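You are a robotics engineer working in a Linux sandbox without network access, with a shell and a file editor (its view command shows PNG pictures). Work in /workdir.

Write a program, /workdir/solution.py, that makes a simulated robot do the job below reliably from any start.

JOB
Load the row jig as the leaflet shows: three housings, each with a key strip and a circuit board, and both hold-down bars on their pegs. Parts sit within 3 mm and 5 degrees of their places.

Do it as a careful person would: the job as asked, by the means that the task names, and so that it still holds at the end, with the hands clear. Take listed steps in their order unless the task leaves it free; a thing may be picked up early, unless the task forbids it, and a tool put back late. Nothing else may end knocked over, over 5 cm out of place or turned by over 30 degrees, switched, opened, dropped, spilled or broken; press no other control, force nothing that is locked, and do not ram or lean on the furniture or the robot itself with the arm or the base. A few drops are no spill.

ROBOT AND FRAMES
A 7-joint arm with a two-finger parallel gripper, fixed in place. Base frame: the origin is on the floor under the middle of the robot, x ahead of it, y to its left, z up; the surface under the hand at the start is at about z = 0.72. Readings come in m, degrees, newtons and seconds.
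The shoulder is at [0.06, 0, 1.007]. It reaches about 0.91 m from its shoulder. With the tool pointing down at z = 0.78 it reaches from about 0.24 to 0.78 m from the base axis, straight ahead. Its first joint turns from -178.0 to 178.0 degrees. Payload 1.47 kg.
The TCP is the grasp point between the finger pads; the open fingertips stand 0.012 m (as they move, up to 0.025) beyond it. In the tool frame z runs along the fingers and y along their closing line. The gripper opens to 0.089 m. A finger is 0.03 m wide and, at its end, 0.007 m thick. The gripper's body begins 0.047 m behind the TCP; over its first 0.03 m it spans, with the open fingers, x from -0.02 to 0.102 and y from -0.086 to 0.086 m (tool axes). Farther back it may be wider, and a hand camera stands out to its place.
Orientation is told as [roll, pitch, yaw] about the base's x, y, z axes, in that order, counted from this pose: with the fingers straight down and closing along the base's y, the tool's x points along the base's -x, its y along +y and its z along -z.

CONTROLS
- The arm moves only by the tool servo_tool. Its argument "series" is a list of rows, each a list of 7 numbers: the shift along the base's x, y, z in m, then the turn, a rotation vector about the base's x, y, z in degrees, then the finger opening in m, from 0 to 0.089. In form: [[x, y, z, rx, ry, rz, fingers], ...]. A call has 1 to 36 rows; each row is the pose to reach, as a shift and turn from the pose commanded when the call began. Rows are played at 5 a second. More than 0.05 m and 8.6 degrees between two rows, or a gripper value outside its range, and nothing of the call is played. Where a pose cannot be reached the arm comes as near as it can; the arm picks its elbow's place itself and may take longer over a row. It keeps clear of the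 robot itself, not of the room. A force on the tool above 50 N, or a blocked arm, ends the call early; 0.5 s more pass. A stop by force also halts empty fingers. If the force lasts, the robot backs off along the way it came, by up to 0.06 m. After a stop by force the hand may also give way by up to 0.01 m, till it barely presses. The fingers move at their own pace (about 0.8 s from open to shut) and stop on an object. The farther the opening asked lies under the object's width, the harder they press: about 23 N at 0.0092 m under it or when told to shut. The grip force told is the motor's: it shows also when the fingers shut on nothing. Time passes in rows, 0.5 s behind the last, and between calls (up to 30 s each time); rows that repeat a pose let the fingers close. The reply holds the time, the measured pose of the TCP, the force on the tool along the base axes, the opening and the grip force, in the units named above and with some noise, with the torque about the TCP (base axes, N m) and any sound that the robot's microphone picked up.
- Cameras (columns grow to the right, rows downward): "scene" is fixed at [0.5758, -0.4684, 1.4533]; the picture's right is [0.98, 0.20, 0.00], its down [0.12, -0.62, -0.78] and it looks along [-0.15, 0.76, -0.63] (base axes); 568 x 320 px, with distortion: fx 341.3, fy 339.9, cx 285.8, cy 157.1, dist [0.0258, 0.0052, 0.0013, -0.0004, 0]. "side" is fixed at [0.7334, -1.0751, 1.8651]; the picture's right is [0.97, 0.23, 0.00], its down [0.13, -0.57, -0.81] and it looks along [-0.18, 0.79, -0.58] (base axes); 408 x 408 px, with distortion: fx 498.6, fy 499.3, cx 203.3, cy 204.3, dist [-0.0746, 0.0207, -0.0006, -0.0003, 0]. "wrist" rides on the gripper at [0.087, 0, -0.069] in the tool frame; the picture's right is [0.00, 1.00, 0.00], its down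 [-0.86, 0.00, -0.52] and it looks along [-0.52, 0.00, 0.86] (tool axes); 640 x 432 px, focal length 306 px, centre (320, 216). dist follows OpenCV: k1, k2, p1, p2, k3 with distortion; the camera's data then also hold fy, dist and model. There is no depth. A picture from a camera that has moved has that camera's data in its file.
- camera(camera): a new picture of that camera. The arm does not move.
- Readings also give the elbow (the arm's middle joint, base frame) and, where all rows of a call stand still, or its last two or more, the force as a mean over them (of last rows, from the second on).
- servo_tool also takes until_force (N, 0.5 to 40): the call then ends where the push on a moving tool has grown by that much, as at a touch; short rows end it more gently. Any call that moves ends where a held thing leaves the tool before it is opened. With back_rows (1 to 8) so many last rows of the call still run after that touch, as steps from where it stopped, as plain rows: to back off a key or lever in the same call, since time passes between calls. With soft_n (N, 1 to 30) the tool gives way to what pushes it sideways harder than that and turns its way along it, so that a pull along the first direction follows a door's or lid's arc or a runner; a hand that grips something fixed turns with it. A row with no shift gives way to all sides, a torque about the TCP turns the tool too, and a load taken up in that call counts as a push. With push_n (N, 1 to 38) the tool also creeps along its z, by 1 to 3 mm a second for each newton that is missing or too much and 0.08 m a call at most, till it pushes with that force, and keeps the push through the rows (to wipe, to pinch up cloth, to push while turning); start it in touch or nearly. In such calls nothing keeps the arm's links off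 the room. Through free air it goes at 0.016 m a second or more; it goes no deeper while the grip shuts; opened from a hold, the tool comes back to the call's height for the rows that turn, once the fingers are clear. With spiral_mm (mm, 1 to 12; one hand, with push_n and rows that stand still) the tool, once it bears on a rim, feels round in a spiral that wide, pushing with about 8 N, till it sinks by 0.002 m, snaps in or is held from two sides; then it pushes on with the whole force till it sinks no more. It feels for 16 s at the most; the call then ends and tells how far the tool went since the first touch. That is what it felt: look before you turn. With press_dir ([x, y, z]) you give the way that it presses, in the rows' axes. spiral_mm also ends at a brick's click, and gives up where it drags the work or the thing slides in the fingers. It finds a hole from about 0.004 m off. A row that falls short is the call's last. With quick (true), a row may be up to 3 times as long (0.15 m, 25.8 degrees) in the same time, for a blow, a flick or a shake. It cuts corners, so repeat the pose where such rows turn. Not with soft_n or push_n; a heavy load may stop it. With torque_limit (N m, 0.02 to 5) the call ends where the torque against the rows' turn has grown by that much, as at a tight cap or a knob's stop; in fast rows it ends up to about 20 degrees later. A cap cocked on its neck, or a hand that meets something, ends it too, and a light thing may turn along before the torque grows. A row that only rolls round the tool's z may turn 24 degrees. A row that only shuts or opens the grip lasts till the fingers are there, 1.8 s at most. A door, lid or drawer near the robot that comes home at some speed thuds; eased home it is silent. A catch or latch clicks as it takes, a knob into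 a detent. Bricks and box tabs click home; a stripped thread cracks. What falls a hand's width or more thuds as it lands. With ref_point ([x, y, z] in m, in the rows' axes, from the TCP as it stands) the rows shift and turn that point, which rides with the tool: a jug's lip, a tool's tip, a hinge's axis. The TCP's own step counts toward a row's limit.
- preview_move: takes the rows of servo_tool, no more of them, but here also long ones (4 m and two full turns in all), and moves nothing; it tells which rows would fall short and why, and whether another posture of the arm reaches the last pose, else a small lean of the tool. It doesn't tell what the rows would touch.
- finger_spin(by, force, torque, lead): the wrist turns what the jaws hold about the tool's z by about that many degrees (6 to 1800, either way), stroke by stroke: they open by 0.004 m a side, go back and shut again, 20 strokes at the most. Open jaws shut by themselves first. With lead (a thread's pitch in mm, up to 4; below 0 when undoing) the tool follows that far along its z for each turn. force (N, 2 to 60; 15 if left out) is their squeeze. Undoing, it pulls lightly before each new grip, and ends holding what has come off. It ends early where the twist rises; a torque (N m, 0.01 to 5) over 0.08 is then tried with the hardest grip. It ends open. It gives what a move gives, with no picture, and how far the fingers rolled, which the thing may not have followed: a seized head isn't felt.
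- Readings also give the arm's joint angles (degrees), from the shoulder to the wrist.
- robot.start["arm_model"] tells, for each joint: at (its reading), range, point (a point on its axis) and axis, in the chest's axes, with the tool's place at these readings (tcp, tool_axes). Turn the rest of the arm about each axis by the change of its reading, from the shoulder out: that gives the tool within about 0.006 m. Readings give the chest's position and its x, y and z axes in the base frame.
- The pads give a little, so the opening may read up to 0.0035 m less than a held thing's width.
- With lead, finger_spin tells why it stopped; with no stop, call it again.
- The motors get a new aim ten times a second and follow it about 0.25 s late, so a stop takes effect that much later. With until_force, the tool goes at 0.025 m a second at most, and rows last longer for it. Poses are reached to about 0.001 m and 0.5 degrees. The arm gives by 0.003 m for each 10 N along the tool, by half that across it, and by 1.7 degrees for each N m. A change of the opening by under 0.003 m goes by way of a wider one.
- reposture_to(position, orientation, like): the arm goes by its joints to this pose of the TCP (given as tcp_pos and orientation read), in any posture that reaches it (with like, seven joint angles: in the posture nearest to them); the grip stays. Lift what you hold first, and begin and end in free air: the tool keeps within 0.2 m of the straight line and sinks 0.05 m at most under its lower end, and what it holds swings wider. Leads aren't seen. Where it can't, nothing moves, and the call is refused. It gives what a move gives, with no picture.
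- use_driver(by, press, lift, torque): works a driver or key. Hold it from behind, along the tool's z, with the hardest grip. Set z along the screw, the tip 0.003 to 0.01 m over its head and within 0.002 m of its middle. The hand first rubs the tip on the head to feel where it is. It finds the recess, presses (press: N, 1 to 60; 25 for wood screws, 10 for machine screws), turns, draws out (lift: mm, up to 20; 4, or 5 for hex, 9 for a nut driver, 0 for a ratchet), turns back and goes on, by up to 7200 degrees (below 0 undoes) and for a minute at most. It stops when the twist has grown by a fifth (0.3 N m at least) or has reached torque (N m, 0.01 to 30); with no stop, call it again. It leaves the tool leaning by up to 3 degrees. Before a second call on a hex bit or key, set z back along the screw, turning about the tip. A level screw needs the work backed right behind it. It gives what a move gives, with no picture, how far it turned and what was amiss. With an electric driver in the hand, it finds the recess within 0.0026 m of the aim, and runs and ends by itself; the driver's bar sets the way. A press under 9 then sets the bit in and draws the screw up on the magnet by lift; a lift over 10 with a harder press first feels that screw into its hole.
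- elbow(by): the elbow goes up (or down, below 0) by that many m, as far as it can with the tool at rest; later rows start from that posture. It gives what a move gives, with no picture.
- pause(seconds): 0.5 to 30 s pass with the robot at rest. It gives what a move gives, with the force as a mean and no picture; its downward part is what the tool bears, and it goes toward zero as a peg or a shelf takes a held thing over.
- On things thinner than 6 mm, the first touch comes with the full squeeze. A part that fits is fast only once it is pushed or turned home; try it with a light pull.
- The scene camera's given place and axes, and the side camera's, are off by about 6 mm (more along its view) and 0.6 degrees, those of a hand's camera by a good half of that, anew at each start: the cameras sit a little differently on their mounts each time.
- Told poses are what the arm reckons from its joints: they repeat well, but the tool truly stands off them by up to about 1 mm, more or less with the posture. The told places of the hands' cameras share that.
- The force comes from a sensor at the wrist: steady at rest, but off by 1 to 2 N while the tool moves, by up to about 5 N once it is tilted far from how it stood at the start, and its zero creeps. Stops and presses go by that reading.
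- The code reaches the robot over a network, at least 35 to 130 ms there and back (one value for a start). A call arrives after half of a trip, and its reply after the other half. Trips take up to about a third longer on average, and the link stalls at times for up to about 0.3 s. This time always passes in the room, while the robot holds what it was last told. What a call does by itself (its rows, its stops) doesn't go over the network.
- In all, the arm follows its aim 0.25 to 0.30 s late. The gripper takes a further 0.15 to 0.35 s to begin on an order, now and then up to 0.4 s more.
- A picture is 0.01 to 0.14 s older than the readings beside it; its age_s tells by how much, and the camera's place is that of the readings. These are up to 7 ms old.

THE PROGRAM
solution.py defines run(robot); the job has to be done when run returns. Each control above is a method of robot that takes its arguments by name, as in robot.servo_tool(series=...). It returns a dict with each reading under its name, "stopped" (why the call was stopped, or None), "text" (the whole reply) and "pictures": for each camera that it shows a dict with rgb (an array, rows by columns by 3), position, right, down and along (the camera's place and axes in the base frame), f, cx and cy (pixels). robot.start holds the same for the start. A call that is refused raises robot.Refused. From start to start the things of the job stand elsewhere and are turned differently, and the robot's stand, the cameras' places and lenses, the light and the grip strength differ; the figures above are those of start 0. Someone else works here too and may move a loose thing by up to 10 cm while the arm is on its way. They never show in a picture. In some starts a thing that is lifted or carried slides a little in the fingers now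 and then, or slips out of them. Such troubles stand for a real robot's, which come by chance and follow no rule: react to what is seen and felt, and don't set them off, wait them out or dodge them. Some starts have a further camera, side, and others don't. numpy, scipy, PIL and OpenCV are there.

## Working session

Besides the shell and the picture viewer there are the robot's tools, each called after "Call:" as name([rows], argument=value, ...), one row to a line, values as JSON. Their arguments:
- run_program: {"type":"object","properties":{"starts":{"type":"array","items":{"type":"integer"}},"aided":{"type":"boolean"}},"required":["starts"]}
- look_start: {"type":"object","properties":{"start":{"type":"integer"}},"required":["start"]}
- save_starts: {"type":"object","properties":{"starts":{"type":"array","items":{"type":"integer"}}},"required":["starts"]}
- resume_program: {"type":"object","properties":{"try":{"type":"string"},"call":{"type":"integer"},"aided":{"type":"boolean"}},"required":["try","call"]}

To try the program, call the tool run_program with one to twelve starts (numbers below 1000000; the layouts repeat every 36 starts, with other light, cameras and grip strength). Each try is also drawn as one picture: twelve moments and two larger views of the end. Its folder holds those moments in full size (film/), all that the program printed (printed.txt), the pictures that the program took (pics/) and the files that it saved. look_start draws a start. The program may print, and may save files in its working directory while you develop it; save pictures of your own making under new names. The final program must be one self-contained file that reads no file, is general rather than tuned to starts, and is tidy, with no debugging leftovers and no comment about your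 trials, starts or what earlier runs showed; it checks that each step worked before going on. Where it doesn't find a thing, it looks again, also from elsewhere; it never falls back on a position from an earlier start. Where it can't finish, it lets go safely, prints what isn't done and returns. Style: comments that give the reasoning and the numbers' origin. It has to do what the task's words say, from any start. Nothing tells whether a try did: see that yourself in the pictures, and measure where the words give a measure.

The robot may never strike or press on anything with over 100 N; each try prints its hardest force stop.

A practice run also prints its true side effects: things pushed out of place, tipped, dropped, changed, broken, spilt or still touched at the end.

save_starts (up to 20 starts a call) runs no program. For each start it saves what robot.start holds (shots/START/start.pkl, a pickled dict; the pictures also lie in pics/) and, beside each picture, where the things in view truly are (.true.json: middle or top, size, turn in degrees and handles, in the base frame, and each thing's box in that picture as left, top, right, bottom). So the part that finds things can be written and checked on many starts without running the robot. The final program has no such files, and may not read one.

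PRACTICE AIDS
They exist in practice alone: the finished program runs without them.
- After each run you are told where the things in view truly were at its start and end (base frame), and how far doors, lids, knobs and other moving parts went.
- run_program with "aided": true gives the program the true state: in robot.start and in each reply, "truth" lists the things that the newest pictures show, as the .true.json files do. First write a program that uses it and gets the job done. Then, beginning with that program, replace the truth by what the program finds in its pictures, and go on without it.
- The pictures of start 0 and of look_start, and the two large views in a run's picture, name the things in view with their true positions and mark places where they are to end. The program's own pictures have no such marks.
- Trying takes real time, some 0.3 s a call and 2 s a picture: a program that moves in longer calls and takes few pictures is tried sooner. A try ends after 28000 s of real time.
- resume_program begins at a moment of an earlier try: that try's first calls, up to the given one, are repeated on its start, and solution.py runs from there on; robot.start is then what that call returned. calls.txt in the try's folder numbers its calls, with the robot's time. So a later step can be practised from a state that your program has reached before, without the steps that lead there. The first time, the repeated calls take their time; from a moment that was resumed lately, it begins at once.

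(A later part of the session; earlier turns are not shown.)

```bash
cd /workdir; ls; ls dev runs; wc -l dev/*.py; cat dev/job.py
```

```text
__pycache__
dev
pics
runs
shots
solution.py
start0
view
dev:
arm.py
ba.py
base.py
brief.py
core.py
core_meas.py
core_v1.py
core_v2.py
data.pkl
dbg.py
e1.py
e2.py
e3.py
geo.py
hous.pkl
job.py
lib.py
log.txt
m1.py
m2.py
meas.py
mk.sh
mkdata.py
mont.py
p1.py
pics.py
quiet.py
st.py
state.py
t1.py
t2.py
t3.py
t4.py
t5.py
t6.py
t7.py
t8.py
trace.py
vw.py
x1.py
x1run.py
x2.py
x4.py

runs:
002_start1
004_start4
005_start11
006_start11
007_start11
008_start11
009_start11
010_start3
010_start4
010_start5
010_start6
010_start7
010_start8
011_start3
011_start6
011_start7
012_start11
013_start11
013_start5
014_start11
015_start11
016_start11
017_start11
018_start3
018_start5
018_start6
018_start8
   122 dev/arm.py
    72 dev/ba.py
    57 dev/base.py
    17 dev/brief.py
   487 dev/core.py
   229 dev/core_meas.py
   401 dev/core_v1.py
   405 dev/core_v2.py
    17 dev/dbg.py
    19 dev/e1.py
    53 dev/e2.py
    25 dev/e3.py
    26 dev/geo.py
   518 dev/job.py
   480 dev/lib.py
    22 dev/m1.py
    61 dev/m2.py
    37 dev/meas.py
    22 dev/mkdata.py
    13 dev/mont.py
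    21 dev/p1.py
    42 dev/pics.py
     3 dev/quiet.py
    20 dev/st.py
    15 dev/state.py
    14 dev/t1.py
    16 dev/t2.py
    12 dev/t3.py
    17 dev/t4.py
     9 dev/t5.py
    19 dev/t6.py
    16 dev/t7.py
    14 dev/t8.py
    89 dev/trace.py
    22 dev/vw.py
    39 dev/x1.py
     5 dev/x1run.py
    57 dev/x2.py
    22 dev/x4.py
  3535 total


# ---------------------------------------------------------------- the parts and their places

# A way to take a part, in its frame and in mm: where the fingertips go, the heading of the tool's x,
# the width between the pads, the gap a side on the way down, by how much the tips may end too high,
# and how much this grip is disliked.
Grip = namedtuple('Grip', 'x y z yaw width gap spare cost')

# lies: the usual height of its origin when loose; half: half its length; alike: looks the same when turned
# by 180 degrees; sure, good: scores from which a fit is believed, and is not bettered by trying on;
# entry: from how high above its place it can first touch the jig.
Kind = namedtuple('Kind', 'name shape grips lies half alike sure good entry')

JIG = jig_shape()
HOUSING = Kind('housing', housing_shape(),
               # Beyond 55 mm from the middle the fingers would meet the nest's guides.
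               [Grip(x, 0, 3, 0, 69.5, 6, 8, abs(x) / 30) for x in (0, -25, 25, -50, 50)],
               lies=0, half=0.125, alike=False, sure=0.55, good=0.7, entry=0.022)
STRIP = Kind('key strip', strip_shape(),
             [Grip(x, 0, 1.5, 0, 16, 4.5, 4.5, abs(x) / 30) for x in (0, -15, 15, -30, 30, -45, 45, -58, 58)],
             lies=0.011, half=0.0656, alike=True, sure=0.6, good=0.8, entry=0.004)
BOARD = Kind('circuit board', board_shape(),
             # By its edges; by the connectors only where the fingers have no room beside it.
             [Grip(x, 0, -7, 0, 59, 4, 3, abs(x) / 10) for x in (0, -12, 12, -25, 25)]
             + [Grip(49.5, -4, 1, np.pi / 2, 7, 5, 2.5, 6)],
             lies=0.017, half=0.0735, alike=False, sure=0.45, good=0.7, entry=0.004)
BAR = Kind('hold-down bar', bar_shape(), [Grip(0, 0, 11.5, 0, 18, 11, 8, 0)],
           lies=0, half=0.143, alike=True, sure=0.7, good=0.8, entry=0.027)
KINDS = [HOUSING, STRIP, BOARD, BAR]

# A part's place: in the frame of the jig, or of the housing in the seat `base`.
Seat = namedtuple('Seat', 'name kind base offset')


def leaflet():
    """The places in the leaflet's order: housings, strips, boards, bars."""
    rows = {'front': -88, 'middle': 0, 'back': 88}
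    seats = [Seat(f'{row} housing', HOUSING, None, mm(0, y, 10.2)) for row, y in rows.items()]
    seats += [Seat(f'{row} key strip', STRIP, f'{row} housing', mm(0, 21.2, 3.5)) for row in rows]
    seats += [Seat(f'{row} circuit board', BOARD, f'{row} housing', mm(0, 1.4, 16)) for row in rows]
    return seats + [Seat(f'{side} hold-down bar', BAR, None, mm(x, -0.8, 31.2) @ flat(0, 0, 0, np.pi / 2))
                    for side, x in (('left', -93.5), ('right', 93.5))]


class Part:
    """A part as last seen. It is in `doubt` once something may have moved it."""

    def __init__(self, kind, T):
        self.kind, self.pose = kind, T
        self.seat = None
        self.doubt = False

    def face(self, T):
        """Counts a part that looks the same both ways as pointing the way of T."""
        if self.kind.alike and self.pose[:3, 0] @ T[:3, 0] < 0:
            self.pose = self.pose @ flat(0, 0, 0, np.pi)

    def is_at(self, T):
        """Whether a part of this kind at T would have to be this very one."""
        D = inv(self.pose) @ T
        return abs(D[0, 3]) < 1.5 * self.kind.half and abs(D[1, 3]) < 7 * MM and abs(D[2, 3]) < 10 * MM

    def ends(self):
        return np.array([(-self.kind.half, 0, 0), (self.kind.half, 0, 0)])


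def hand(grip, flip, pitch, roll):
    """The tool's pose in the part's frame. A leaning hand is raised so that its lowest corner keeps the depth."""
    rise = 15 * abs(np.sin(pitch)) + grip.width / 2 * abs(np.sin(roll))
    return (mm(grip.x, grip.y, grip.z + rise) @ flat(0, 0, 0, grip.yaw + flip * np.pi) @ pose(turn=(roll, 0, 0))
            @ pose(turn=(0, pitch, 0)) @ flat(0, 0, tip_length(grip.width * MM), np.pi) @ DOWN)


class Mishap(Exception):
    """A step did not work; the part has to be looked for and taken anew."""


# ---------------------------------------------------------------- the job

# How a part may lie after a fall, and how it may sit in the fingers without and with a slide.
FALLEN = np.array([8 * MM, 8 * MM, 10 * MM, 14 * DEG, 10 * DEG, 5 * DEG])
FIRM = np.array([0.4 * MM, 0.7 * MM, 0.4 * MM, 0.7 * DEG, 0.5 * DEG, 0.7 * DEG])
SLID = np.array([6 * MM, 1 * MM, 5 * MM, 2 * DEG, 6 * DEG, 1 * DEG])
# The arm's own error from one posture to another is up to 1 mm.
KNOWN = np.array([0.6 * MM, 0.6 * MM, 0.4 * MM, 0.1 * DEG, 0.1 * DEG, 0.15 * DEG])


class Job:
    def __init__(self, robot):
        self.robot = robot
        self.arm = Arm(robot)
        self.seats = leaflet()
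        self.jig = None
        self.parts = []
        self.homes = []         # (kind, pose) where parts lay at first: free places, once these are gone
        self.failed = []        # tool poses of grips that did not work
        self.held = None        # the pose, in the tool frame, of the part in the fingers
        self.width = 0

    def things(self, but=()):
        return [(JIG, self.jig)] + [(p.kind.shape, p.pose) for p in self.parts if p not in but]

    def part_in(self, name):
        return next((p for p in self.parts if p.seat == name), None)

    def place_of(self, seat):
        if seat.base is None:
            return self.jig @ seat.offset
        # A housing lies flat on the jig; only its play in the nest is taken from the pictures.
        T = inv(self.jig) @ self.part_in(seat.base).pose
        return self.jig @ flat(T[0, 3], T[1, 3], 10.2 * MM, yaw_of(T)) @ seat.offset

    def sits(self, part, seat):
        """The job allows 3 mm and 5 degrees; the rest is kept for the error of measuring."""
        place = self.place_of(seat)
        part.face(place)
        distance, angle = apart(part.pose, place)
        return distance < 2.2 * MM and angle < 3.5 * DEG

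    # ------------------------------------------------------------ looking

    def find_jig(self):
        """Finds the jig, and from four views of it the hand camera's mounting error and colour cast."""
        arm = self.arm
        guesses = [T for name, picture in self.robot.start['pictures'].items() if name != 'wrist'
                   for _, T in search(JIG, [View(picture)], flat(0.2, 0, BENCH), (0.6, 0.8),
                                      np.arange(0, 90, 3) * DEG, 6 * MM, 1)]
        # Failing these, the hand camera goes round the bench within the arm's reach.
        guesses += [flat(0, 0, BENCH, a * DEG) @ flat(0.5, 0, 0) for a in (0, 25, -25, 50, -50, 75, -75)]
        for guess in guesses:
            if not arm.travel(eye_pose(guess[:3, 3], azimuth(guess), 0.34, 12 * DEG)):
                continue
            views = [arm.look()]
            T = search(JIG, views, flat(*guess[:3, 3]), (0.15, 0.15), np.arange(0, 180, 2) * DEG, 3 * MM, 1)[0][1]
            best = max((fit(JIG, T @ flat(0, 0, 0, k * np.pi / 2), views, LOOSE, FAR) for k in range(4)),
                       key=lambda f: f.score)
            if best.score < 0.55:
                continue
            T = flat(*best.pose[:2, 3], BENCH, yaw_of(best.pose))
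            for turn, height, slant in ((0, 0.23, 31), (90, 0.26, 8), (180, 0.23, 31)):
                arm.travel(eye_pose(T[:3, 3], yaw_of(T) + turn * DEG, height, slant * DEG))
                views.append(arm.look())
            # The label faces the robot; from afar the jig looks nearly the same when turned round.
            best = fit(JIG, T, views, LYING, ((12, ROUGH),) + FAR, mount=True)
            if best.score > 0.65:
                self.jig = best.pose
                arm.fix = inv(views[0].told) @ views[0].camera
                plate = apply(self.jig, np.array(list(product(range(-50, 51, 10), range(-50, 101, 10), [10]))) * MM)
                arm.gain = 170 / np.median(sample(views[0].rgb, views[0].project(plate)[None])[0], 0)
                return True
        return False

    def look_at(self, T, height, shifts):
        """Pictures of a place from `height` above, the camera shifted by (along, across) the jig's rows."""
        u, v, _ = (inv(self.jig) @ T)[:3, 3]
        point = self.jig @ flat(u, min(v, 0.09), 0.015)      # no nearer to the leaflet behind the jig
        options = [[flat(*self.jig[:3, :2] @ shift) @ eye_pose(point[:3, 3], heading, height, slant * DEG)
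                    for shift in shifts]
                   for heading in (yaw_of(self.arm.tool), azimuth(point)) for slant in (10, 20, 0, 30, -15)]
        poses = min(options, key=lambda poses: sum(
            max(0, abs(stretch(P) - 0.65) - 0.3) + max(0, abs(roll_joint(P)) - 2.2) for P in poses))
        views = []
        for P in poses:
            self.arm.travel(P)
            views.append(self.arm.look())
        # Where the jig is in sight, it shows by how much the arm is off in this posture.
        seen = fit(JIG, self.jig, masked(views, self.things()[1:]), 2 * KNOWN, NEAR)
        if seen.score > 0.6 and seen.seen > 0.3 * len(views):
            for view in views:
                view.camera = self.jig @ inv(seen.pose) @ view.camera
        return views

    def look_round(self, T, height=0.22):
        """Three views from the corners of a triangle, which give heights and tilts too."""
        return self.look_at(T, height, np.array([(0.055, -0.03), (0, 0.05), (-0.055, -0.03)]))

    def scan(self, kind, views, centre, half_size, heights, count):
        """Replaces what is known of the loose parts of a kind in this region by what the views show."""
        region = flat(*centre[:2, 3], BENCH, yaw_of(self.jig))
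        self.parts = [p for p in self.parts if p.kind is not kind or p.seat
                      or (np.abs((inv(region) @ p.pose)[:2, 3]) > half_size).any()]
        yaws = np.arange(0, 360 if kind is BOARD else 180, 2) * DEG
        rough = sorted((hit for z in heights
                        for hit in search(kind.shape, views, raised(region, z), half_size, yaws, 2 * MM, count)),
                       key=lambda hit: -hit[0])
        views = masked(views, self.things(but=[p for p in self.parts if p.doubt or p.kind is kind]))
        fits = []
        for score, T in rough:
            if score < 0.2 or any(f.score >= kind.good and Part(kind, f.pose).is_at(T) for f in fits):
                continue
            ways = [T, T @ flat(0, 0, 0, np.pi)] if kind is HOUSING else [T]
            best = max((refit(kind.shape, way, views, LOOSE, kind.good, 1) for way in ways), key=lambda f: f.score)
            if best.score < kind.good and score > 0.3:
                best = max([best] + [refit(kind.shape, way, views, FALLEN, kind.good, 6) for way in ways],
                           key=lambda f: f.score)
            fits.append(best)
        for f in sorted(fits, key=lambda f: -f.score):
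            if f.score >= kind.sure and tilt_of(f.pose) < 50 * DEG and not any(p.kind is kind and p.is_at(f.pose) for p in self.parts):
                self.parts.append(Part(kind, f.pose))

    def sweep(self, kinds, thorough):
        """Looks along the whole bench, to both sides of the jig."""
        stations = np.arange(-0.42, 0.5, 0.18)
        if (inv(self.jig) @ self.arm.tool)[0, 3] > 0:
            stations = stations[::-1]
        views = [view for u in stations for view in self.look_at(
            self.jig @ flat(u, 0, 0), 0.32, np.array([(0, -0.05), (0, 0.05)] if thorough else [(0, 0)]))]
        for kind in kinds:
            heights = np.array([2, 14, 26, 38]) * MM if thorough else [kind.lies]
            self.scan(kind, views, self.jig, (0.64, 0.26), heights, 7)

    def recheck(self, part):
        """Measures a part where it should be; if it is not there, searches the surroundings."""
        views = self.look_round(part.pose)
        found = refit(part.kind.shape, part.pose, masked(views, self.things(but=[part])), LOOSE, part.kind.good, 3)
        if found.score >= part.kind.good:
            part.pose, part.doubt = found.pose, False
        else:
            self.scan(part.kind, views, part.pose, (0.15, 0.15), np.array([2, 14, 26, 38]) * MM, 4)

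    def nearest(self, kind, T):
        """The loose part of this kind that lies nearest to T, as just seen; None if there is none to be found."""
        swept = False
        while True:
            loose = [p for p in self.parts if p.kind is kind and not p.seat]
            part = min(loose, key=lambda p: apart(p.pose, T)[0], default=None)
            if part and part.doubt:
                self.recheck(part)
            elif part or swept:
                return part
            else:
                self.sweep([kind], thorough=True)
                swept = True

    def inspect(self):
        """Looks whether the seated parts still sit; a strip is passed over once a board covers it."""
        views = self.look_round(self.jig, 0.25)
        for seat in self.seats:
            part = self.part_in(seat.name)
            if part and not any(self.part_in(s.name) for s in self.seats if s.kind is not seat.kind and (
                    s.base == seat.name or s.kind is BOARD and s.base == seat.base)):
                found = refit(part.kind.shape, part.pose, masked(views, self.things(but=[part])), LOOSE,
                              part.kind.good, 2)
                part.pose = found.pose if found.score >= part.kind.sure else part.pose
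                if found.score < part.kind.sure or not self.sits(part, seat):
                    part.seat, part.doubt = None, True

    # ------------------------------------------------------------ taking

    def choose_grip(self, part, place):
        """The grip that has room and is within reach, both where the part lies and at its place."""
        relief = Relief(self.jig, self.things(but=[part]))
        options = []
        for grip, flip, pitch, roll in product(part.kind.grips, (0, 1), (0, -10, -20, -30, 10, 20, 30), (0, -5, 5)):
            G = hand(grip, flip, pitch * DEG, roll * DEG)
            take, leave = part.pose @ G, place @ G
            shut, wide = grip.width * MM, (grip.width + 2 * grip.gap) * MM
            short = max(0, relief.depth(take, np.vstack([finger_points(shut), finger_points(wide), BODY])) + 0.5 * MM)
            body = apply(inv(self.jig) @ take, BODY)
            cost = grip.cost + abs(pitch) / 8 + abs(roll) / 2 + 3 * short / (grip.spare * MM)
            cost += 20 * (short > grip.spare * MM) + 50 * (body[:, 2].min() < 0.042)
            cost += 40 * max(0, body[:, 1].max() - 0.2)                     # the leaflet
            cost += max(0, relief.depth(leave, finger_points(shut))) / (4 * MM)
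            cost += max(0, G[:3, 3] @ G[:3, 0]) / 0.02                      # the camera belongs over the longer end
            for T in (take, raised(take, 0.05), leave):
                cost += 100 * max(0, stretch(T) - 0.96) + 50 * (stretch(T) > 0.992)
                cost += max(0, abs(roll_joint(T)) - 115 * DEG) / (20 * DEG)
            cost += sum(3 for T in self.failed if np.abs(T - take).max() < 0.02 and apart(T, take)[0] < 6 * MM)
            options.append((cost, grip, G, min(short, grip.spare * MM)))
        return min(options, key=lambda option: option[0])[1:]

    def pick(self, part, place):
        arm, kind = self.arm, part.kind
        grip, G, short = self.choose_grip(part, place)
        wide = (grip.width + 2 * grip.gap) * MM

        def above(height):
            return part.pose @ flat(0, 0, height) @ G

        # The part may have been moved meanwhile, so it is measured once more from right above.
        arrived = arm.travel(raised(above(0.015), 0.04), wide)
        found = refit(kind.shape, part.pose, masked([arm.look()], self.things(but=[part])), LYING, kind.good, 2)
        part.doubt = True
        if found.score < kind.sure:
            raise Mishap('it is not where it was')
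        part.pose = found.pose
        self.failed.append(above(0))
        clear = (grip.spare + 8) * MM
        if not (arrived and arm.move(above(clear), until_force=5)):
            raise Mishap('the hand does not get to it')
        arm.settle(above(clear), finger_points(wide), 1.2 * MM)
        arm.move(above(short), step=3 * MM, until_force=3)
        short = (inv(part.pose) @ arm.tool)[2, 3] - G[2, 3]
        if short > (grip.spare + 0.5) * MM:
            raise Mishap('the fingers meet something')
        # 12 mm under the width gives the full grip force.
        arm.fingers((grip.width - 12) * MM)
        if abs(arm.opening - grip.width * MM) > 3.5 * MM:
            arm.fingers(wide)
            raise Mishap('the fingers did not close on it')
        # Closing centres the part between the pads; along them it stays where it was seen.
        miss = (inv(arm.tool) @ above(0))[:3, 3] * (1, 0, 1)
        self.held, self.width = pose(miss) @ inv(G), arm.opening
        taken = arm.tool
        self.hold(part, raised(taken, 0.02), step=0.01)
        if not self.watch(part):
            self.hold(part, taken, until_force=3)
            self.let_go()
            raise Mishap('it does not sit right in the fingers')
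        self.failed.pop()

    def hold(self, part, *targets, **options):
        """A move with a part in the fingers, which close further if it is gone."""
        arrived = self.arm.move(*targets, **options)
        self.check_hold(part)
        return arrived

    def check_hold(self, part):
        part.pose = self.arm.tool @ self.held
        if self.arm.opening < self.width - 3.5 * MM:
            self.held = None
            raise Mishap('it slipped out of the fingers')

    def watch(self, part):
        """Measures how the part sits in the fingers; gives the view, or None if it isn't made out."""
        kind, view = part.kind, self.arm.look()
        self.check_hold(part)
        guess = view.tool @ self.held
        found = fit(kind.shape, guess, [view], FIRM, NEAR)
        slid = refit(kind.shape, guess, [view], SLID, kind.good, 0 if found.score >= kind.good else 16)
        if slid.score > found.score + 0.06:
            found = slid
        if found.score < kind.sure:
            return None
        self.held, part.pose = inv(view.tool) @ found.pose, found.pose
        return view

    def let_go(self):
        """Opens by just 3 mm a side, since the fingers stand close to other things, and rises clear."""
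        self.arm.fingers(self.width + 6 * MM)
        self.held = None
        self.arm.move(raised(self.arm.tool, 0.035), step=0.015, hold=0)

    # ------------------------------------------------------------ carrying and placing

    def carry(self, part, goal):
        """Brings the part over the goal, just high enough, so that nothing comes to harm if it slips.
        It first goes across to the goal's row and then along it, and so passes over no other row."""
        start, end = inv(self.jig) @ part.pose, inv(self.jig) @ goal
        (u, v), (u_end, v_end) = start[:2, 3], end[:2, 3]

        def at(x, y, like):
            return self.jig @ pose((x, y, 0), turn_of(like)) @ inv(self.held)

        way = [at(u, v, start)]
        if abs(u - u_end) > 0.06:
            u = np.clip(u, -0.35, 0.35)
        if apart(start, end)[1] > 30 * DEG:
            # A wide turn is made level with the jig's middle, away from the leaflet and the robot.
            first, last = at(u, 0, start), at(u, 0, end)
            way += [first, self.turned(first, last), last]
        if abs(u - u_end) > 0.06:
            way.append(at(u, v_end - 0.02 * (part.kind is STRIP), end))
            way.append(at(u_end, v_end - 0.02 * (part.kind is STRIP), end))
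        way.append(at(u_end, v_end, end))
        relief = Relief(self.jig, self.things(but=[part]), margin=3)
        points = np.vstack([apply(self.held, faces(part.kind.shape.boxes, 5 * MM)), finger_points(self.width), BODY])
        needed = max(relief.depth(T, points) for A, B in zip(way, way[1:]) for T in leg(A, B, 4 * MM))
        # The parts' rest, which isn't in the relief, is 15 mm high; 8 mm allow for a slide in the fingers.
        height = max(needed + 8 * MM, 0.027, end[2, 3] + part.kind.entry)
        way = [raised(T, height) for T in way]
        if not self.hold(part, *way, step=0.03):
            raise Mishap('the way is blocked')

    def turned(self, A, B):
        """Half of the turn from A to B, made about the held part's middle."""
        T = halfway(A, B)
        return flat(*((A @ self.held)[:3, 3] - (T @ self.held)[:3, 3])) @ T

    def release_pose(self, part, place):
        """Where the part is to be let go. The fingers that hold a strip or a board stand over the housing's
        rim; it is brought down until they almost touch, and falls level for the last centimetre or so."""
        depth = Relief(self.jig, self.things(but=[part])).depth(place @ inv(self.held), finger_points(self.width))
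        return raised(place, depth + 2 * MM if depth > 3 * MM else 0)

    def put(self, part, seat):
        """Lowers the carried part into its place. It is measured in one picture with what it goes into,
        so that the errors of arm and camera cancel. Tells whether it got there."""
        arm, kind = self.arm, part.kind
        base = self.part_in(seat.base) if seat.base else None
        shape, known = (base.kind.shape, self.place_of(seat) @ inv(seat.offset)) if base else (JIG, self.jig)
        descents = 0
        for _ in range(12):
            view = self.watch(part)
            if not view:
                return False
            others = [(p.kind.shape, p.pose) for p in self.parts if p is not base]
            seen = fit(shape, known, masked([view], others), KNOWN, NEAR[1:])
            goal = self.release_pose(part, (seen.pose if seen.score > 0.5 else known) @ seat.offset)
            if tilt_of(goal @ inv(self.held) @ DOWN) > 40 * DEG:
                return False
            miss = apply(part.pose, part.ends()) - apply(goal, part.ends())
            aside, high = np.linalg.norm(miss[:, :2], axis=1).max(), miss[:, 2]
            if descents and aside < 1.5 * MM and high.max() < max(2.5 * MM, kind.entry - 10 * MM):
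                return True         # what is 10 mm into the guides or onto the pegs finds the rest of its way
            gate = raised(goal, kind.entry) @ inv(self.held)
            if aside < 1 * MM and np.abs(high - kind.entry).max() < 2.5 * MM:
                if descents == 3:
                    return False
                descents += 1
                self.hold(part, raised(goal, -1 * MM) @ inv(self.held), step=3 * MM, until_force=4)
            else:
                if high.min() < kind.entry - 3 * MM:
                    self.hold(part, raised(arm.tool, kind.entry - high.min()), step=0.01, hold=0)
                self.hold(part, gate, step=0.01, until_force=5)
                arm.settle(gate, apply(self.held, part.ends()), 0.6 * MM)
        return False

    def press_home(self, part, place):
        """A strip whose keys have missed their holes lies too close to the wall to be gripped. The shut
        fingers press it level, drag it to its place and feel round until the keys go in."""
        arm = self.arm
        miss = inv(place) @ part.pose
        x, y, z = apply(miss, (0, 0, 8.7 * MM))
        # 2.5 mm beyond the strip's place the 14 mm of the fingers are still clear of the wall.
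        top = min((place @ flat(x, min(y, 2.5 * MM), z) @ hand(Grip(*[0] * 8), flip, 0, 0) for flip in (0, 1)),
                  key=lambda T: abs(roll_joint(T)))
        part.doubt = True
        if not arm.travel(raised(top, 0.02), 0):
            raise Mishap('the hand does not get to it')
        arm.settle(raised(top, 0.02), finger_points(0), 0.7 * MM)
        arm.move(raised(top, -4 * MM), step=2 * MM, until_force=2)
        if arm.tool[2, 3] > top[2, 3] + 6 * MM:
            raise Mishap('the fingers meet something')
        drag = flat(*place[:3, :2] @ -miss[:2, 3]) @ arm.tool @ flat(0, 0, 0, yaw_of(miss))
        arm.move(drag, step=0.8 * MM, hold=4, push_n=10)
        if arm.tool[2, 3] > top[2, 3] - z + 10.5 * MM:
            arm.move(arm.tool, push_n=10, spiral_mm=4)
        arm.move(raised(arm.tool, 0.035), step=0.015, hold=0)

    def lay_aside(self, part):
        """Sets the part down on a free place where one of its kind lay, to be taken anew."""
        homes = [T for kind, T in self.homes if kind is part.kind]
        relief = Relief(self.jig, self.things(but=[part]), margin=5)
        points = faces(part.kind.shape.boxes, 5 * MM)
        home = min(homes, key=lambda T: 20 * max(0, relief.depth(T, points)) + apart(T, part.pose)[0]
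                   + 10 * max(0, stretch(T @ inv(self.held)) - 0.97), default=part.pose)
        if part.pose[:3, 0] @ home[:3, 0] < 0:
            home = home @ flat(0, 0, 0, np.pi)
        self.carry(part, home)
        self.hold(part, home @ inv(self.held), step=4 * MM, until_force=3)
        self.let_go()

    # ------------------------------------------------------------ the whole

    def bring(self, part, seat):
        place = self.place_of(seat)
        miss = apply(inv(place) @ part.pose, part.ends()) - part.ends()
        if part.kind is STRIP and (np.abs(miss) < (0.012, 0.009, 0.012)).all():
            return self.press_home(part, place)
        self.pick(part, place)
        self.carry(part, self.release_pose(part, place))
        if self.put(part, seat):
            self.let_go()
            part.pose = place
        else:
            self.lay_aside(part)

    def fill(self, seat):
        """Brings a part into the seat, and again after each mishap, until the pictures show it there."""
        near = self.place_of(seat)
        for _ in range(14):
            part = self.nearest(seat.kind, near)
            if part is None:
                return False
            if self.sits(part, seat):
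                part.seat = seat.name
                return True
            try:
                self.bring(part, seat)
            except Mishap as mishap:
                print(f'{seat.name}: {mishap}')
                self.set_down()
            near, part.doubt = part.pose, True
        return False

    def set_down(self):
        """Lowers whatever is still in the fingers until it bears, and lets go."""
        if self.held is not None:
            self.arm.move(raised(self.arm.tool, BENCH - (self.arm.tool @ self.held)[2, 3]), step=4 * MM, until_force=3)
            self.let_go()

    def load(self):
        """Fills the seats in order, looking over the jig after each of the leaflet's steps."""
        self.sweep([HOUSING, STRIP, BOARD, BAR], thorough=False)
        self.homes = [(p.kind, p.pose) for p in self.parts]
        for _ in range(2 * len(self.seats)):
            seat = next((s for s in self.seats if not self.part_in(s.name)), None)
            if seat is None or not self.fill(seat):
                break
            if all(self.part_in(s.name) for s in self.seats if s.kind is seat.kind):
                self.inspect()


def run(robot):
    job = Job(robot)
    try:
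        if job.find_jig():
            job.load()
        else:
            print('The jig was not found.')
    except robot.Refused as refusal:
        print(f'The robot refused a move: {refusal}')
    job.set_down()
    job.arm.move(raised(job.arm.tool, max(0, ABOVE_ALL + 0.08 - job.arm.tool[2, 3])))
    missing = [seat.name for seat in job.seats if not job.part_in(seat.name)]
    print(f'Not in place: {", ".join(missing)}.' if missing else 'The jig is loaded.')
```

```bash
cd /workdir; cat dev/core.py
```

```text
import copy
from collections import namedtuple
from itertools import product

import cv2
import numpy as np
from scipy.spatial.transform import Rotation

MM = 0.001
DEG = np.pi / 180
BENCH = 0.72            # height of the work surface, from the robot's data


# ---------------------------------------------------------------- poses (4 x 4)

def pose(xyz=(0, 0, 0), turn=(0, 0, 0)):
    """A pose from a place and a rotation vector."""
    T = np.eye(4)
    T[:3, :3] = Rotation.from_rotvec(turn).as_matrix()
    T[:3, 3] = xyz
    return T


def flat(x, y, z, yaw=0.0):
    return pose((x, y, z), (0, 0, yaw))


def mm(x, y, z):
    return pose((x * MM, y * MM, z * MM))


inv = np.linalg.inv


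def apply(T, points):
    return np.asarray(points, float) @ T[:3, :3].T + T[:3, 3]


def turn_of(T):
    return Rotation.from_matrix(T[:3, :3]).as_rotvec()


def yaw_of(T):
    return np.arctan2(T[1, 0], T[0, 0])


def tilt_of(T):
    return np.arccos(np.clip(T[2, 2], -1, 1))


def wrap(angle):
    return (angle + np.pi) % (2 * np.pi) - np.pi


def apart(A, B):
    """Distance and angle between two poses."""
    D = inv(A) @ B
    return np.linalg.norm(D[:3, 3]), np.linalg.norm(turn_of(D))


# ---------------------------------------------------------------- the hand

# The tool with its fingers straight down, as the robot counts orientations.
DOWN = pose(turn=(0, np.pi, 0))
# The wrist camera (right, down, along) in the tool frame, as the robot tells it.
MOUNT = np.array([[0, -0.8560, -0.5169, 0.0866],
                  [1, 0, 0, 0],
                  [0, -0.5169, 0.8560, -0.0694],
                  [0, 0, 0, 1]])


def tip_length(opening):
    """How far the fingertips stand beyond the TCP. They swing on 55 mm links,
    which gives the stated 12 mm when open and 25 mm when nearly shut."""
    return np.sqrt(0.055 ** 2 - (opening / 2 - 0.009) ** 2) - 0.030


def finger_boxes(opening):
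    """What the fingers and their links hide, in the tool frame, with a margin."""
    w, tip = opening / 2 / MM, tip_length(opening) / MM
    side = [(-17, 17, w - 0.7, w + 8.5, tip - 60, tip + 1), (-17, 17, w, w + 14, tip - 60, tip - 14),
            (-20, 20, w, w + 26, tip - 70, tip - 38), (-20, 20, min(w, 20), 80, -70, tip - 50)]
    other = [(x0, x1, -y1, -y0, z0, z1) for x0, x1, y0, y1, z0, z1 in side]
    return np.array(side + other) * MM


def hidden(points, eye, boxes):
    """Which points have one of the boxes (x0, x1, y0, y1, z0, z1) between them and the eye."""
    if not len(boxes):
        return np.zeros(len(points), bool)
    ray = (eye - points)[:, None] + 1e-12
    a = (boxes[:, 0::2] - points[:, None]) / ray
    b = (boxes[:, 1::2] - points[:, None]) / ray
    enter, leave = np.minimum(a, b).max(2), np.maximum(a, b).min(2)
    return ((enter < leave) & (leave > 0) & (enter < 1)).any(1)


# ---------------------------------------------------------------- pictures

class View:
    """A picture with its camera's pose. For the wrist camera, `fix` is the error of its mount
    and `gain` undoes its colour cast."""

    def __init__(self, picture, opening=None, fix=np.eye(4), gain=(1, 1, 1)):
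        self.rgb = np.float32(np.asarray(picture['rgb']) * gain)
        self.told = np.eye(4)
        axes = np.array([picture['right'], picture['down'], picture['along']]).T
        self.told[:3, :3] = Rotation.from_matrix(axes).as_matrix()
        self.told[:3, 3] = picture['position']
        self.camera = self.told @ fix
        self.focal = np.array([picture['f'], picture.get('fy', picture['f'])])
        # The told centre counts from the picture's corner, arrays from the first pixel's middle.
        self.centre = np.array([picture['cx'], picture['cy']]) - 0.5
        self.dist = picture.get('dist')
        self.tool = self.told @ inv(MOUNT)
        self.blockers = [] if opening is None else [(self.tool, finger_boxes(opening))]
        self.layers = {}

    def project(self, points, camera=None):
        q = apply(inv(self.camera if camera is None else camera), points)
        xy = q[..., :2] / np.maximum(q[..., 2:], 0.005)
        if self.dist is not None:
            k1, k2, p1, p2, k3 = self.dist
            x, y = xy[..., 0], xy[..., 1]
            r2 = np.minimum(x * x + y * y, 1.5)
            radial = 1 + r2 * (k1 + r2 * (k2 + r2 * k3))
            xy = np.stack([x * radial + 2 * p1 * x * y + p2 * (r2 + 2 * x * x),
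                           y * radial + 2 * p2 * x * y + p1 * (r2 + 2 * y * y)], -1)
        return xy * self.focal + self.centre

    def shows(self, points, border=4):
        """Which points lie in the picture and not behind the hand or what it holds."""
        uv = self.project(points)
        size = np.array(self.rgb.shape[1::-1])
        seen = ((uv > border) & (uv < size - 1 - border)).all(1)
        for frame, boxes in self.blockers:
            back = inv(frame)
            seen[seen] = ~hidden(apply(back, points[seen]), apply(back, self.camera[:3, 3]), boxes)
        return seen

    def layer(self, name):
        """One number per pixel in which a kind of edge stands out."""
        if name not in self.layers:
            r, g, b = np.moveaxis(cv2.GaussianBlur(self.rgb, (0, 0), 0.7), 2, 0)
            total = r + g + b + 40
            self.layers[name] = {
                'light': lambda: 12 * np.sqrt(total / 3),       # the root lifts the black housings
                'green': lambda: 300 * (g - (r + b) / 2) / total,
                'red': lambda: r - (g + b) / 2,
                'blue': lambda: b - r,
                # The strips are bluish without the bench's green; the tint is faint, so it is smoothed.
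                'violet': lambda: cv2.GaussianBlur(3 * np.clip(b - g - 1.5 * np.abs(g - r), -5, 20), (0, 0), 1),
            }[name]()
        return self.layers[name]


def sample(image, uv):
    uv = np.asarray(uv, np.float32)
    return cv2.remap(image, uv[..., 0], uv[..., 1], cv2.INTER_LINEAR, borderMode=cv2.BORDER_REPLICATE)


# ---------------------------------------------------------------- edge models

ROUGH, FINE = 1, 2      # an edge serves to find a thing from afar, to measure it closely, or both


class Shape:
    """A thing as points on its visible edges, and boxes that it fills; given in mm.

    Each edge point knows its outward direction, the layer in which it shows, and whether that
    layer is higher (+1) or lower (-1) inside, or either (0). `skirt` is the height of a wall
    under the edge that looks like the top: seen from outside, the wall's foot is the outline.
    """

    def __init__(self):
        self.rows = []
        self.boxes = np.zeros((0, 6))

    def add(self, xy, out, z, layer='light', sign=1, skirt=0, use=ROUGH | FINE):
        for p, n in zip(xy, out):
            self.rows.append(((p[0] * MM, p[1] * MM, z * MM), (n[0], n[1], 0), layer, sign, skirt * MM, use))
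        self.points, self.out, self.layer, self.sign, self.skirt, self.use = map(np.array, zip(*self.rows))

    def path(self, corners, z, step=5, **look):
        """Straight edges through corners that are listed counter-clockwise."""
        corners = np.array(corners, float)
        for a, b in zip(corners, corners[1:]):
            length = np.linalg.norm(b - a)
            count = max(1, round(length / step))
            out = (b - a)[::-1] * (1, -1) / length
            self.add([a + (b - a) * (k + 0.5) / count for k in range(count)], [out] * count, z, **look)

    def rectangle(self, x, y, half_x, half_y, z, **look):
        self.path([(x + i * half_x, y + j * half_y) for i, j in ((-1, -1), (1, -1), (1, 1), (-1, 1), (-1, -1))],
                  z, **look)

    def circle(self, x, y, radius, z, count=10, use=FINE, **look):
        angle = (np.arange(count) + 0.5) * 2 * np.pi / count
        out = np.c_[np.cos(angle), np.sin(angle)]
        self.add((x, y) + radius * out, out, z, use=use, **look)

    def solid(self, x, y, half_x, half_y, z0, z1):
        self.boxes = np.vstack([self.boxes, np.array([x - half_x, x + half_x, y - half_y, y + half_y, z0, z1]) * MM])


def jig_shape():
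    """Origin: on the bench under the middle nest; y points away from the label, to the back."""
    s = Shape()
    s.rectangle(0, -0.8, 151.8, 152.8, 10.2, step=10, layer='blue', sign=-1, skirt=10)
    s.rectangle(0, -144.1, 60, 9, 10.8, step=8, use=FINE)         # the label
    s.solid(0, -0.8, 151, 152, 0, 9.7)
    for side in (-1, 1):
        guides = [(side * 137.8, y + 1.2, 5.2, 32) for y in (-88, 0, 88)]
        guides += [(side * 94, y, 22, half) for y, half in ((-127.5, 4.2), (-44, 8.6), (44, 8.6), (127.5, 4.2))]
        for x, y, half_x, half_y in guides:
            s.rectangle(x, y, half_x, half_y, 24.8, step=10, use=FINE)
            s.solid(x, y, half_x - 0.5, half_y - 0.5, 10, 24.3)
            s.solid(x, y, half_x - 3, half_y - 3, 24, 29)           # its tapered top
        for y in (-143.7, 142.1):
            s.circle(side * 93.5, y, 7, 31.2, sign=0)
            s.solid(side * 93.5, y, 4.5, 4.5, 10, 30)
            s.solid(side * 93.5, y, 2, 2, 30, 55)                   # the peg
    return s


def housing_shape():
    """Origin: under the middle; the row of key holes lies toward +y."""
    s = Shape()
    end = [(122, -34.5), (124, -26), (131, -22), (123, -10), (121, 0), (122, 12), (130, 24), (130, 34.5)]
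    s.path(end + [(-x, y) for x, y in end[::-1]] + end[:1], 20, step=10, sign=-1, use=ROUGH)
    for side in (-1, 1):
        s.path([(-115 * side, -32.8 * side), (115 * side, -32.8 * side)], 19.7, step=10, sign=-1, use=FINE)
        for x, y in ((23.2, 28.3), (23.2, 13.8), (69, 21.8)):       # the bosses that bear the board
            s.circle(side * x, y, 2.55, 14.4)
        s.solid(0, side * 33.6, 125, 0.5, 0, 19)
        s.solid(side * 124, 0, 0.5, 33, 0, 17)
    for x, y in ((-35.7, -12.6), (37.2, -12.6)):
        s.circle(x, y, 2.55, 14.4)
    for x, y, z in ((-109.7, 27.7, 27.3), (-79.8, 27.8, 29.3), (79.1, 25.9, 29.6), (118.2, 26.4, 22.6),
                    (107.4, -16.6, 28.5), (-107.9, -13.6, 30.1), (-56.7, -13.6, 30.4)):      # tall posts
        s.circle(x, y, 2.85, z)
        s.solid(x, y, 1.9, 1.9, 9, z - 0.5)
    s.path([(35, 8.4), (-35, 8.4)], 12.1, use=FINE)                 # the display's frame
    s.solid(0, 0, 120, 32, 0, 3)
    return s


def strip_shape():
    """Origin: level with the tips of the keys, which point down."""
    s = Shape()
    s.rectangle(0, 0, 65.6, 8, 8.7, layer='violet', use=ROUGH)
    for side in (-1, 1):
        for a, b in ((-63, -28), (-18, 18), (28, 63)):              # the edge between the notches
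            s.path([(side * a, -side * 8), (side * b, -side * 8)], 8.7, sign=0, skirt=2, use=FINE)
        s.path([(side * 65.6, -side * 6), (side * 65.6, side * 6)], 8.7, step=3, sign=0, skirt=2, use=FINE)
        for x in (11.4, 33.45, 56.1):                               # the hollows behind the keys
            s.circle(side * x, 0, 6.15, 8.8, count=12, sign=-1)
    s.solid(0, 0, 64, 6.5, 6.5, 8.2)
    s.solid(0, 0, 60, 3, 0, 6.5)
    return s


def board_shape():
    """Origin: in the top face; the wings lie toward +y, the connectors toward +x."""
    s = Shape()
    for line in ([(70, 29.05), (-70, 29.05)], [(-40, -29.05), (44, -29.05)], [(73.5, 11), (73.5, 27)],
                 [(-73.5, 27), (-73.5, 11)], [(-71, 9.1), (-53, 9.1)], [(58, 9.1), (71, 9.1)],
                 [(-48.5, 5), (-48.5, -21)]):
        s.path(line, 0, layer='green')
    s.rectangle(-2.2, -1, 25.2, 5.95, 0.3, layer='green', sign=-1)   # the label
    for side in (-1, 1):
        s.circle(side * 69.15, 20.3, 1.5, 0, count=6, layer='green', sign=-1)
    s.rectangle(49.4, -11.5, 3.5, 6.3, 6.8, layer='red', use=FINE)  # the red connector
    s.solid(49.5, -3, 2.7, 14.5, 0.3, 6.2)
    s.solid(0, 0, 47, 28, -1.5, -0.3)
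    s.solid(0, 0, 20, 10, -4, -1.5)
    s.solid(0, 19, 72, 9, -1.5, -0.3)
    return s


def bar_shape():
    """Origin: under the knob; x along the bar."""
    s = Shape()
    for side in (-1, 1):
        for a, b in ((-150, -14), (14, 150)):
            s.path([(side * a, -side * 7.9), (side * b, -side * 7.9)], 10, step=8, layer='red')
        s.path([(side * 151.8, -side * 6), (side * 151.8, side * 6)], 10, step=3, layer='red')
        s.circle(side * 143, 0, 3.4, 10, layer='red', sign=-1)
    s.circle(0, 0, 8.9, 29.8, count=16, sign=0)
    s.solid(0, 0, 7, 7, 11, 29)
    s.solid(0, 0, 151, 7, 0, 9.5)
    return s


# ---------------------------------------------------------------- finding and measuring

def match_edges(shape, T, view, span, use):
    """Looks across each visible edge point, `span` pixels either way, for the picture's edge.
    Gives the points, their normals in the picture, the edges found and how clear these are."""
    eye = apply(inv(T), view.camera[:3, 3])
    points = shape.points.copy()
    points[:, 2] -= shape.skirt * (((eye - points) * shape.out).sum(1) > 0)
    seen = (shape.use & use > 0) & view.shows(apply(T, points)) & ~hidden(points, eye, shape.boxes)
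    points, out, layer, sign = points[seen], shape.out[seen], shape.layer[seen], shape.sign[seen, None]
    uv = view.project(apply(T, points))
    along = view.project(apply(T, points + np.cross((0, 0, 0.1 * MM), out))) - uv
    along /= np.linalg.norm(along, axis=1, keepdims=True) + 1e-12
    normal = along[:, ::-1] * (1, -1)
    normal *= np.sign(((view.project(apply(T, points + 0.1 * MM * out)) - uv) * normal).sum(1, keepdims=True))
    steps = np.arange(-np.ceil(span) - 1.5, np.ceil(span) + 1.6, 0.5)
    profile = np.zeros((len(points), len(steps)))
    for name in set(layer):
        mine = layer == name
        line = uv[mine, None] + normal[mine, None] * steps[:, None]
        profile[mine] = np.mean([sample(view.layer(name), line + k * along[mine, None]) for k in (-1.2, 0, 1.2)], 0)
    fall = (profile[:, :-4] - profile[:, 4:]) / 2
    fall = np.where(sign == 0, np.abs(fall), fall * sign)
    left, mid, right, steps = fall[:, :-2], fall[:, 1:-1], fall[:, 2:], steps[3:-3]
    # Of several edges a strong and near one wins; the root keeps a far, glaring one from winning.
    merit = np.sqrt(np.maximum(mid, 0)) * ((mid >= left) & (mid > right)) * np.exp(-0.7 * (steps / span) ** 2)
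    rows, best = np.arange(len(points)), merit.argmax(1)
    a, b, c = left[rows, best], mid[rows, best], right[rows, best]
    offset = steps[best] + 0.25 * np.clip((a - c) / np.minimum(a - 2 * b + c, -1e-6), -1, 1)
    # Grain gives slopes of about 1 a pixel; from 4 on an edge counts fully.
    clear = np.clip((b - 1.0) / 3.0, 0, 1) * (merit[rows, best] > 0)
    return points, normal, uv + normal * offset[:, None], clear, sign[:, 0]


# score: the share of the visible edge points that lie on an edge; seen: how many of all are visible
Fit = namedtuple('Fit', 'pose score seen')

# How far a pose may be from its guess (one sigma): shifts along and turns about the thing's own axes.
LYING = np.array([10 * MM, 10 * MM, 0.5 * MM, 0.2 * DEG, 0.2 * DEG, 5 * DEG])
LOOSE = np.array([10 * MM, 10 * MM, 5 * MM, 5 * DEG, 5 * DEG, 5 * DEG])
# The stated error of the hand camera's mount, which is largest along its view.
MOUNT_SLACK = np.array([3 * MM, 3 * MM, 8 * MM, 0.4 * DEG, 0.4 * DEG, 0.4 * DEG])


def fit(shape, guess, views, slack=LYING, spans=((6, ROUGH), (3, ROUGH), (3, FINE), (2, FINE), (1.5, FINE)),
        mount=False):
    """Moves the shape from the guess until its edges lie on those in the pictures, searching in ever
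    narrower spans. With `mount` the views' common mounting error is fitted too, and set in them."""
    slack = np.r_[slack, MOUNT_SLACK] if mount else slack
    slack = np.r_[slack, 0.4]       # blur lets bright things look larger, by a fraction of a pixel
    x = np.zeros(len(slack))        # in sigmas

    def state(x):
        d = x * slack
        return guess @ pose(d[:3], d[3:6]), [v.told @ pose(d[6:9], d[9:12]) if mount else v.camera for v in views]

    def misses(x):
        T, cameras = state(x)
        return np.concatenate([
            ((view.project(apply(T, points), camera) - found) * normal).sum(1) + x[-1] * slack[-1] * sign
            for view, camera, (points, normal, found, _, sign) in zip(views, cameras, matches)])

    for span, use in spans:
        matches = [match_edges(shape, state(x)[0], view, span, use) for view in views]
        clear = np.concatenate([m[3] for m in matches])
        if len(clear) < 10:
            return Fit(guess, 0.0, 0.0)
        miss = misses(x)
        slope = np.array([misses(x + 1e-3 * e) - miss for e in np.eye(len(x))]).T / 1e-3
        step = np.zeros(len(x))
        for scale in span * np.array([1, 0.6, 0.4, 0.3, 0.3]):
            # Neighbouring points err alike, so each counts as if it were good to only a pixel.
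            weight = clear / (1 + ((miss + slope @ step) / scale) ** 2) ** 2
            step = np.linalg.solve(slope.T * weight @ slope + np.eye(len(x)), -slope.T * weight @ miss - x)
        x = x + step
        T, cameras = state(x)
        for view, camera in zip(views, cameras):
            view.camera = camera
    score = np.mean(np.minimum(2 * clear, 1) * (np.abs(misses(x)) < 1))
    return Fit(T, float(score), len(clear) / np.count_nonzero(shape.use & use))


def search(shape, views, frame, half_size, yaws, cell, count):
    """Rough places of a shape that lies level in the plane of `frame`, within `half_size` of its origin.
    The pictures are laid flat at the height of the shape's outline, and the outline is tried at every
    cell and yaw against their edge directions. Gives (score, pose) for the best places."""
    rough = shape.use & ROUGH > 0
    points, out, layers = shape.points[rough], shape.out[rough] * shape.sign[rough, None], shape.layer[rough]
    margin = int(np.linalg.norm(points[:, :2], axis=1).max() / cell) + 2
    nx, ny = (np.array(half_size) / cell).astype(int)
    x, y = np.meshgrid(np.arange(-nx - margin, nx + margin + 1), np.arange(-ny - margin, ny + margin + 1))
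    grid = apply(frame, np.stack([x * cell, y * cell, np.full(x.shape, np.median(points[:, 2]))], -1))
    fields, total = {name: np.zeros((2,) + x.shape, np.float32) for name in set(layers)}, 1e-4
    for view in views:
        coarse = grid[::4, ::4]
        seen = view.shows(coarse.reshape(-1, 3)).reshape(coarse.shape[:2]).astype(np.uint8)
        seen = cv2.erode(np.kron(seen, np.ones((4, 4), np.uint8))[:x.shape[0], :x.shape[1]], np.ones((5, 5)))
        ray = view.camera[:3, 3] - grid
        weight = seen * (ray[..., 2] / np.linalg.norm(ray, axis=2)) ** 4    # steep views distort least
        total = total + weight
        for name, field in fields.items():
            image = cv2.GaussianBlur(sample(view.layer(name), view.project(grid)), (0, 0), 0.8)
            rise = np.array(np.gradient(image)[::-1])
            field -= weight * rise / (np.hypot(*rise) + 4)                  # direction counts, not contrast
    fields = {name: [cv2.GaussianBlur((f / total).astype(np.float32), (0, 0), 0.8) for f in field]
              for name, field in fields.items()}
    best = np.full((2 * ny + 1, 2 * nx + 1), -1e9, np.float32)
    best_yaw = np.zeros(best.shape)
    for yaw in yaws:
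        turn = flat(0, 0, 0, yaw)
        score = np.zeros_like(best)
        for (i, j, _), n, name in zip(np.rint(apply(turn, points) / cell).astype(int) + margin, apply(turn, out), layers):
            for axis in (0, 1):
                score = cv2.scaleAdd(fields[name][axis][j:j + 2 * ny + 1, i:i + 2 * nx + 1], n[axis], score)
        best_yaw[score > best] = yaw
        best = np.maximum(best, score)
    found = []
    for _ in range(count):
        j, i = np.unravel_index(best.argmax(), best.shape)
        T = flat((i - nx) * cell, (j - ny) * cell, 0, best_yaw[j, i])
        found.append((best[j, i] / len(points), frame @ T))
        # Another of the same kind can't have its middle inside this one.
        taken = apply(T, cv2.boxPoints(cv2.minAreaRect(np.float32(points[:, :2]))) @ np.eye(2, 3))
        cv2.fillConvexPoly(best, np.int32(taken[:, :2] / cell + (nx, ny)), -1e9)
    return found


def masked(views, things):
    """The views with these (shape, pose) things standing in the way."""
    views = [copy.copy(view) for view in views]
    for view in views:
        view.blockers = view.blockers + [(T, shape.boxes) for shape, T in things]
    return views


NEAR = ((4, FINE), (3, FINE), (2, FINE), (1.5, FINE))
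FAR = ((10, ROUGH), (6, ROUGH), (6, FINE), (4, FINE), (3, FINE), (2, FINE), (1.5, FINE))


def refit(shape, guess, views, slack, good, tries):
    """A fit near the guess; while that scores less than `good`, wider ones from scattered guesses."""
    scatter = np.random.default_rng(0).normal(size=(tries, 6)) * slack * np.linspace(0, 0.7, tries)[:, None]
    best = fit(shape, guess, views, slack, NEAR)
    for k, d in enumerate(scatter):
        if best.score >= good:
            break
        start = (best.pose if k % 2 else guess) @ pose(d[:3], d[3:])
        best = max(best, fit(shape, start, views, slack, FAR), key=lambda f: f.score)
    return best


# ---------------------------------------------------------------- room to move

def faces(boxes, step):
    """Points on the two z faces of boxes."""
    points = []
    for x0, x1, y0, y1, z0, z1 in boxes:
        x, y = (np.linspace(a, b, int((b - a) / step) + 2) for a, b in ((x0, x1), (y0, y1)))
        points.append(np.stack(np.meshgrid(x, y, (z0, z1)), -1).reshape(-1, 3))
    return np.vstack(points)


def finger_points(opening):
    """The fingers' ends and the steps by which they thicken, in the tool frame."""
    w, tip = opening / 2 / MM, tip_length(opening) / MM
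    return np.array([(x, side * (w + y), tip - up) for x in np.linspace(-15, 15, 11) for side in (-1, 1)
                     for y, up in ((0, 0), (3.5, 0), (7, 0), (10, 14), (13, 16), (19, 38), (25, 38))]) * MM


# The lower face of the gripper's body and camera, from the robot's data.
BODY = np.array([(x, y, -47) for x in np.linspace(-20, 102, 13) for y in np.linspace(-86, 86, 18)]) * MM


class Relief:
    """How high the known things stand over the bench, on a 1 mm grid round the jig."""

    HALF = np.array([800, 400])

    def __init__(self, jig, things, margin=1):
        self.back = inv(jig)
        self.height = np.zeros(2 * self.HALF + 1, np.float32)
        for shape, T in things:
            points = apply(self.back @ T, faces(shape.boxes, 1.5 * MM))
            np.maximum.at(self.height, self.cells(points), np.float32(points[:, 2]))
        self.height = cv2.dilate(self.height, np.ones((2 * margin + 1,) * 2))

    def cells(self, points):
        return tuple(np.clip(np.rint(points[:, :2] / MM).astype(int) + self.HALF, 0, 2 * self.HALF).T)

    def depth(self, T, points):
        """By how much a body at T, given by points on it, has to rise to be clear."""
        points = apply(self.back @ T, points)
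        return (self.height[self.cells(points)] - points[:, 2]).max()
```

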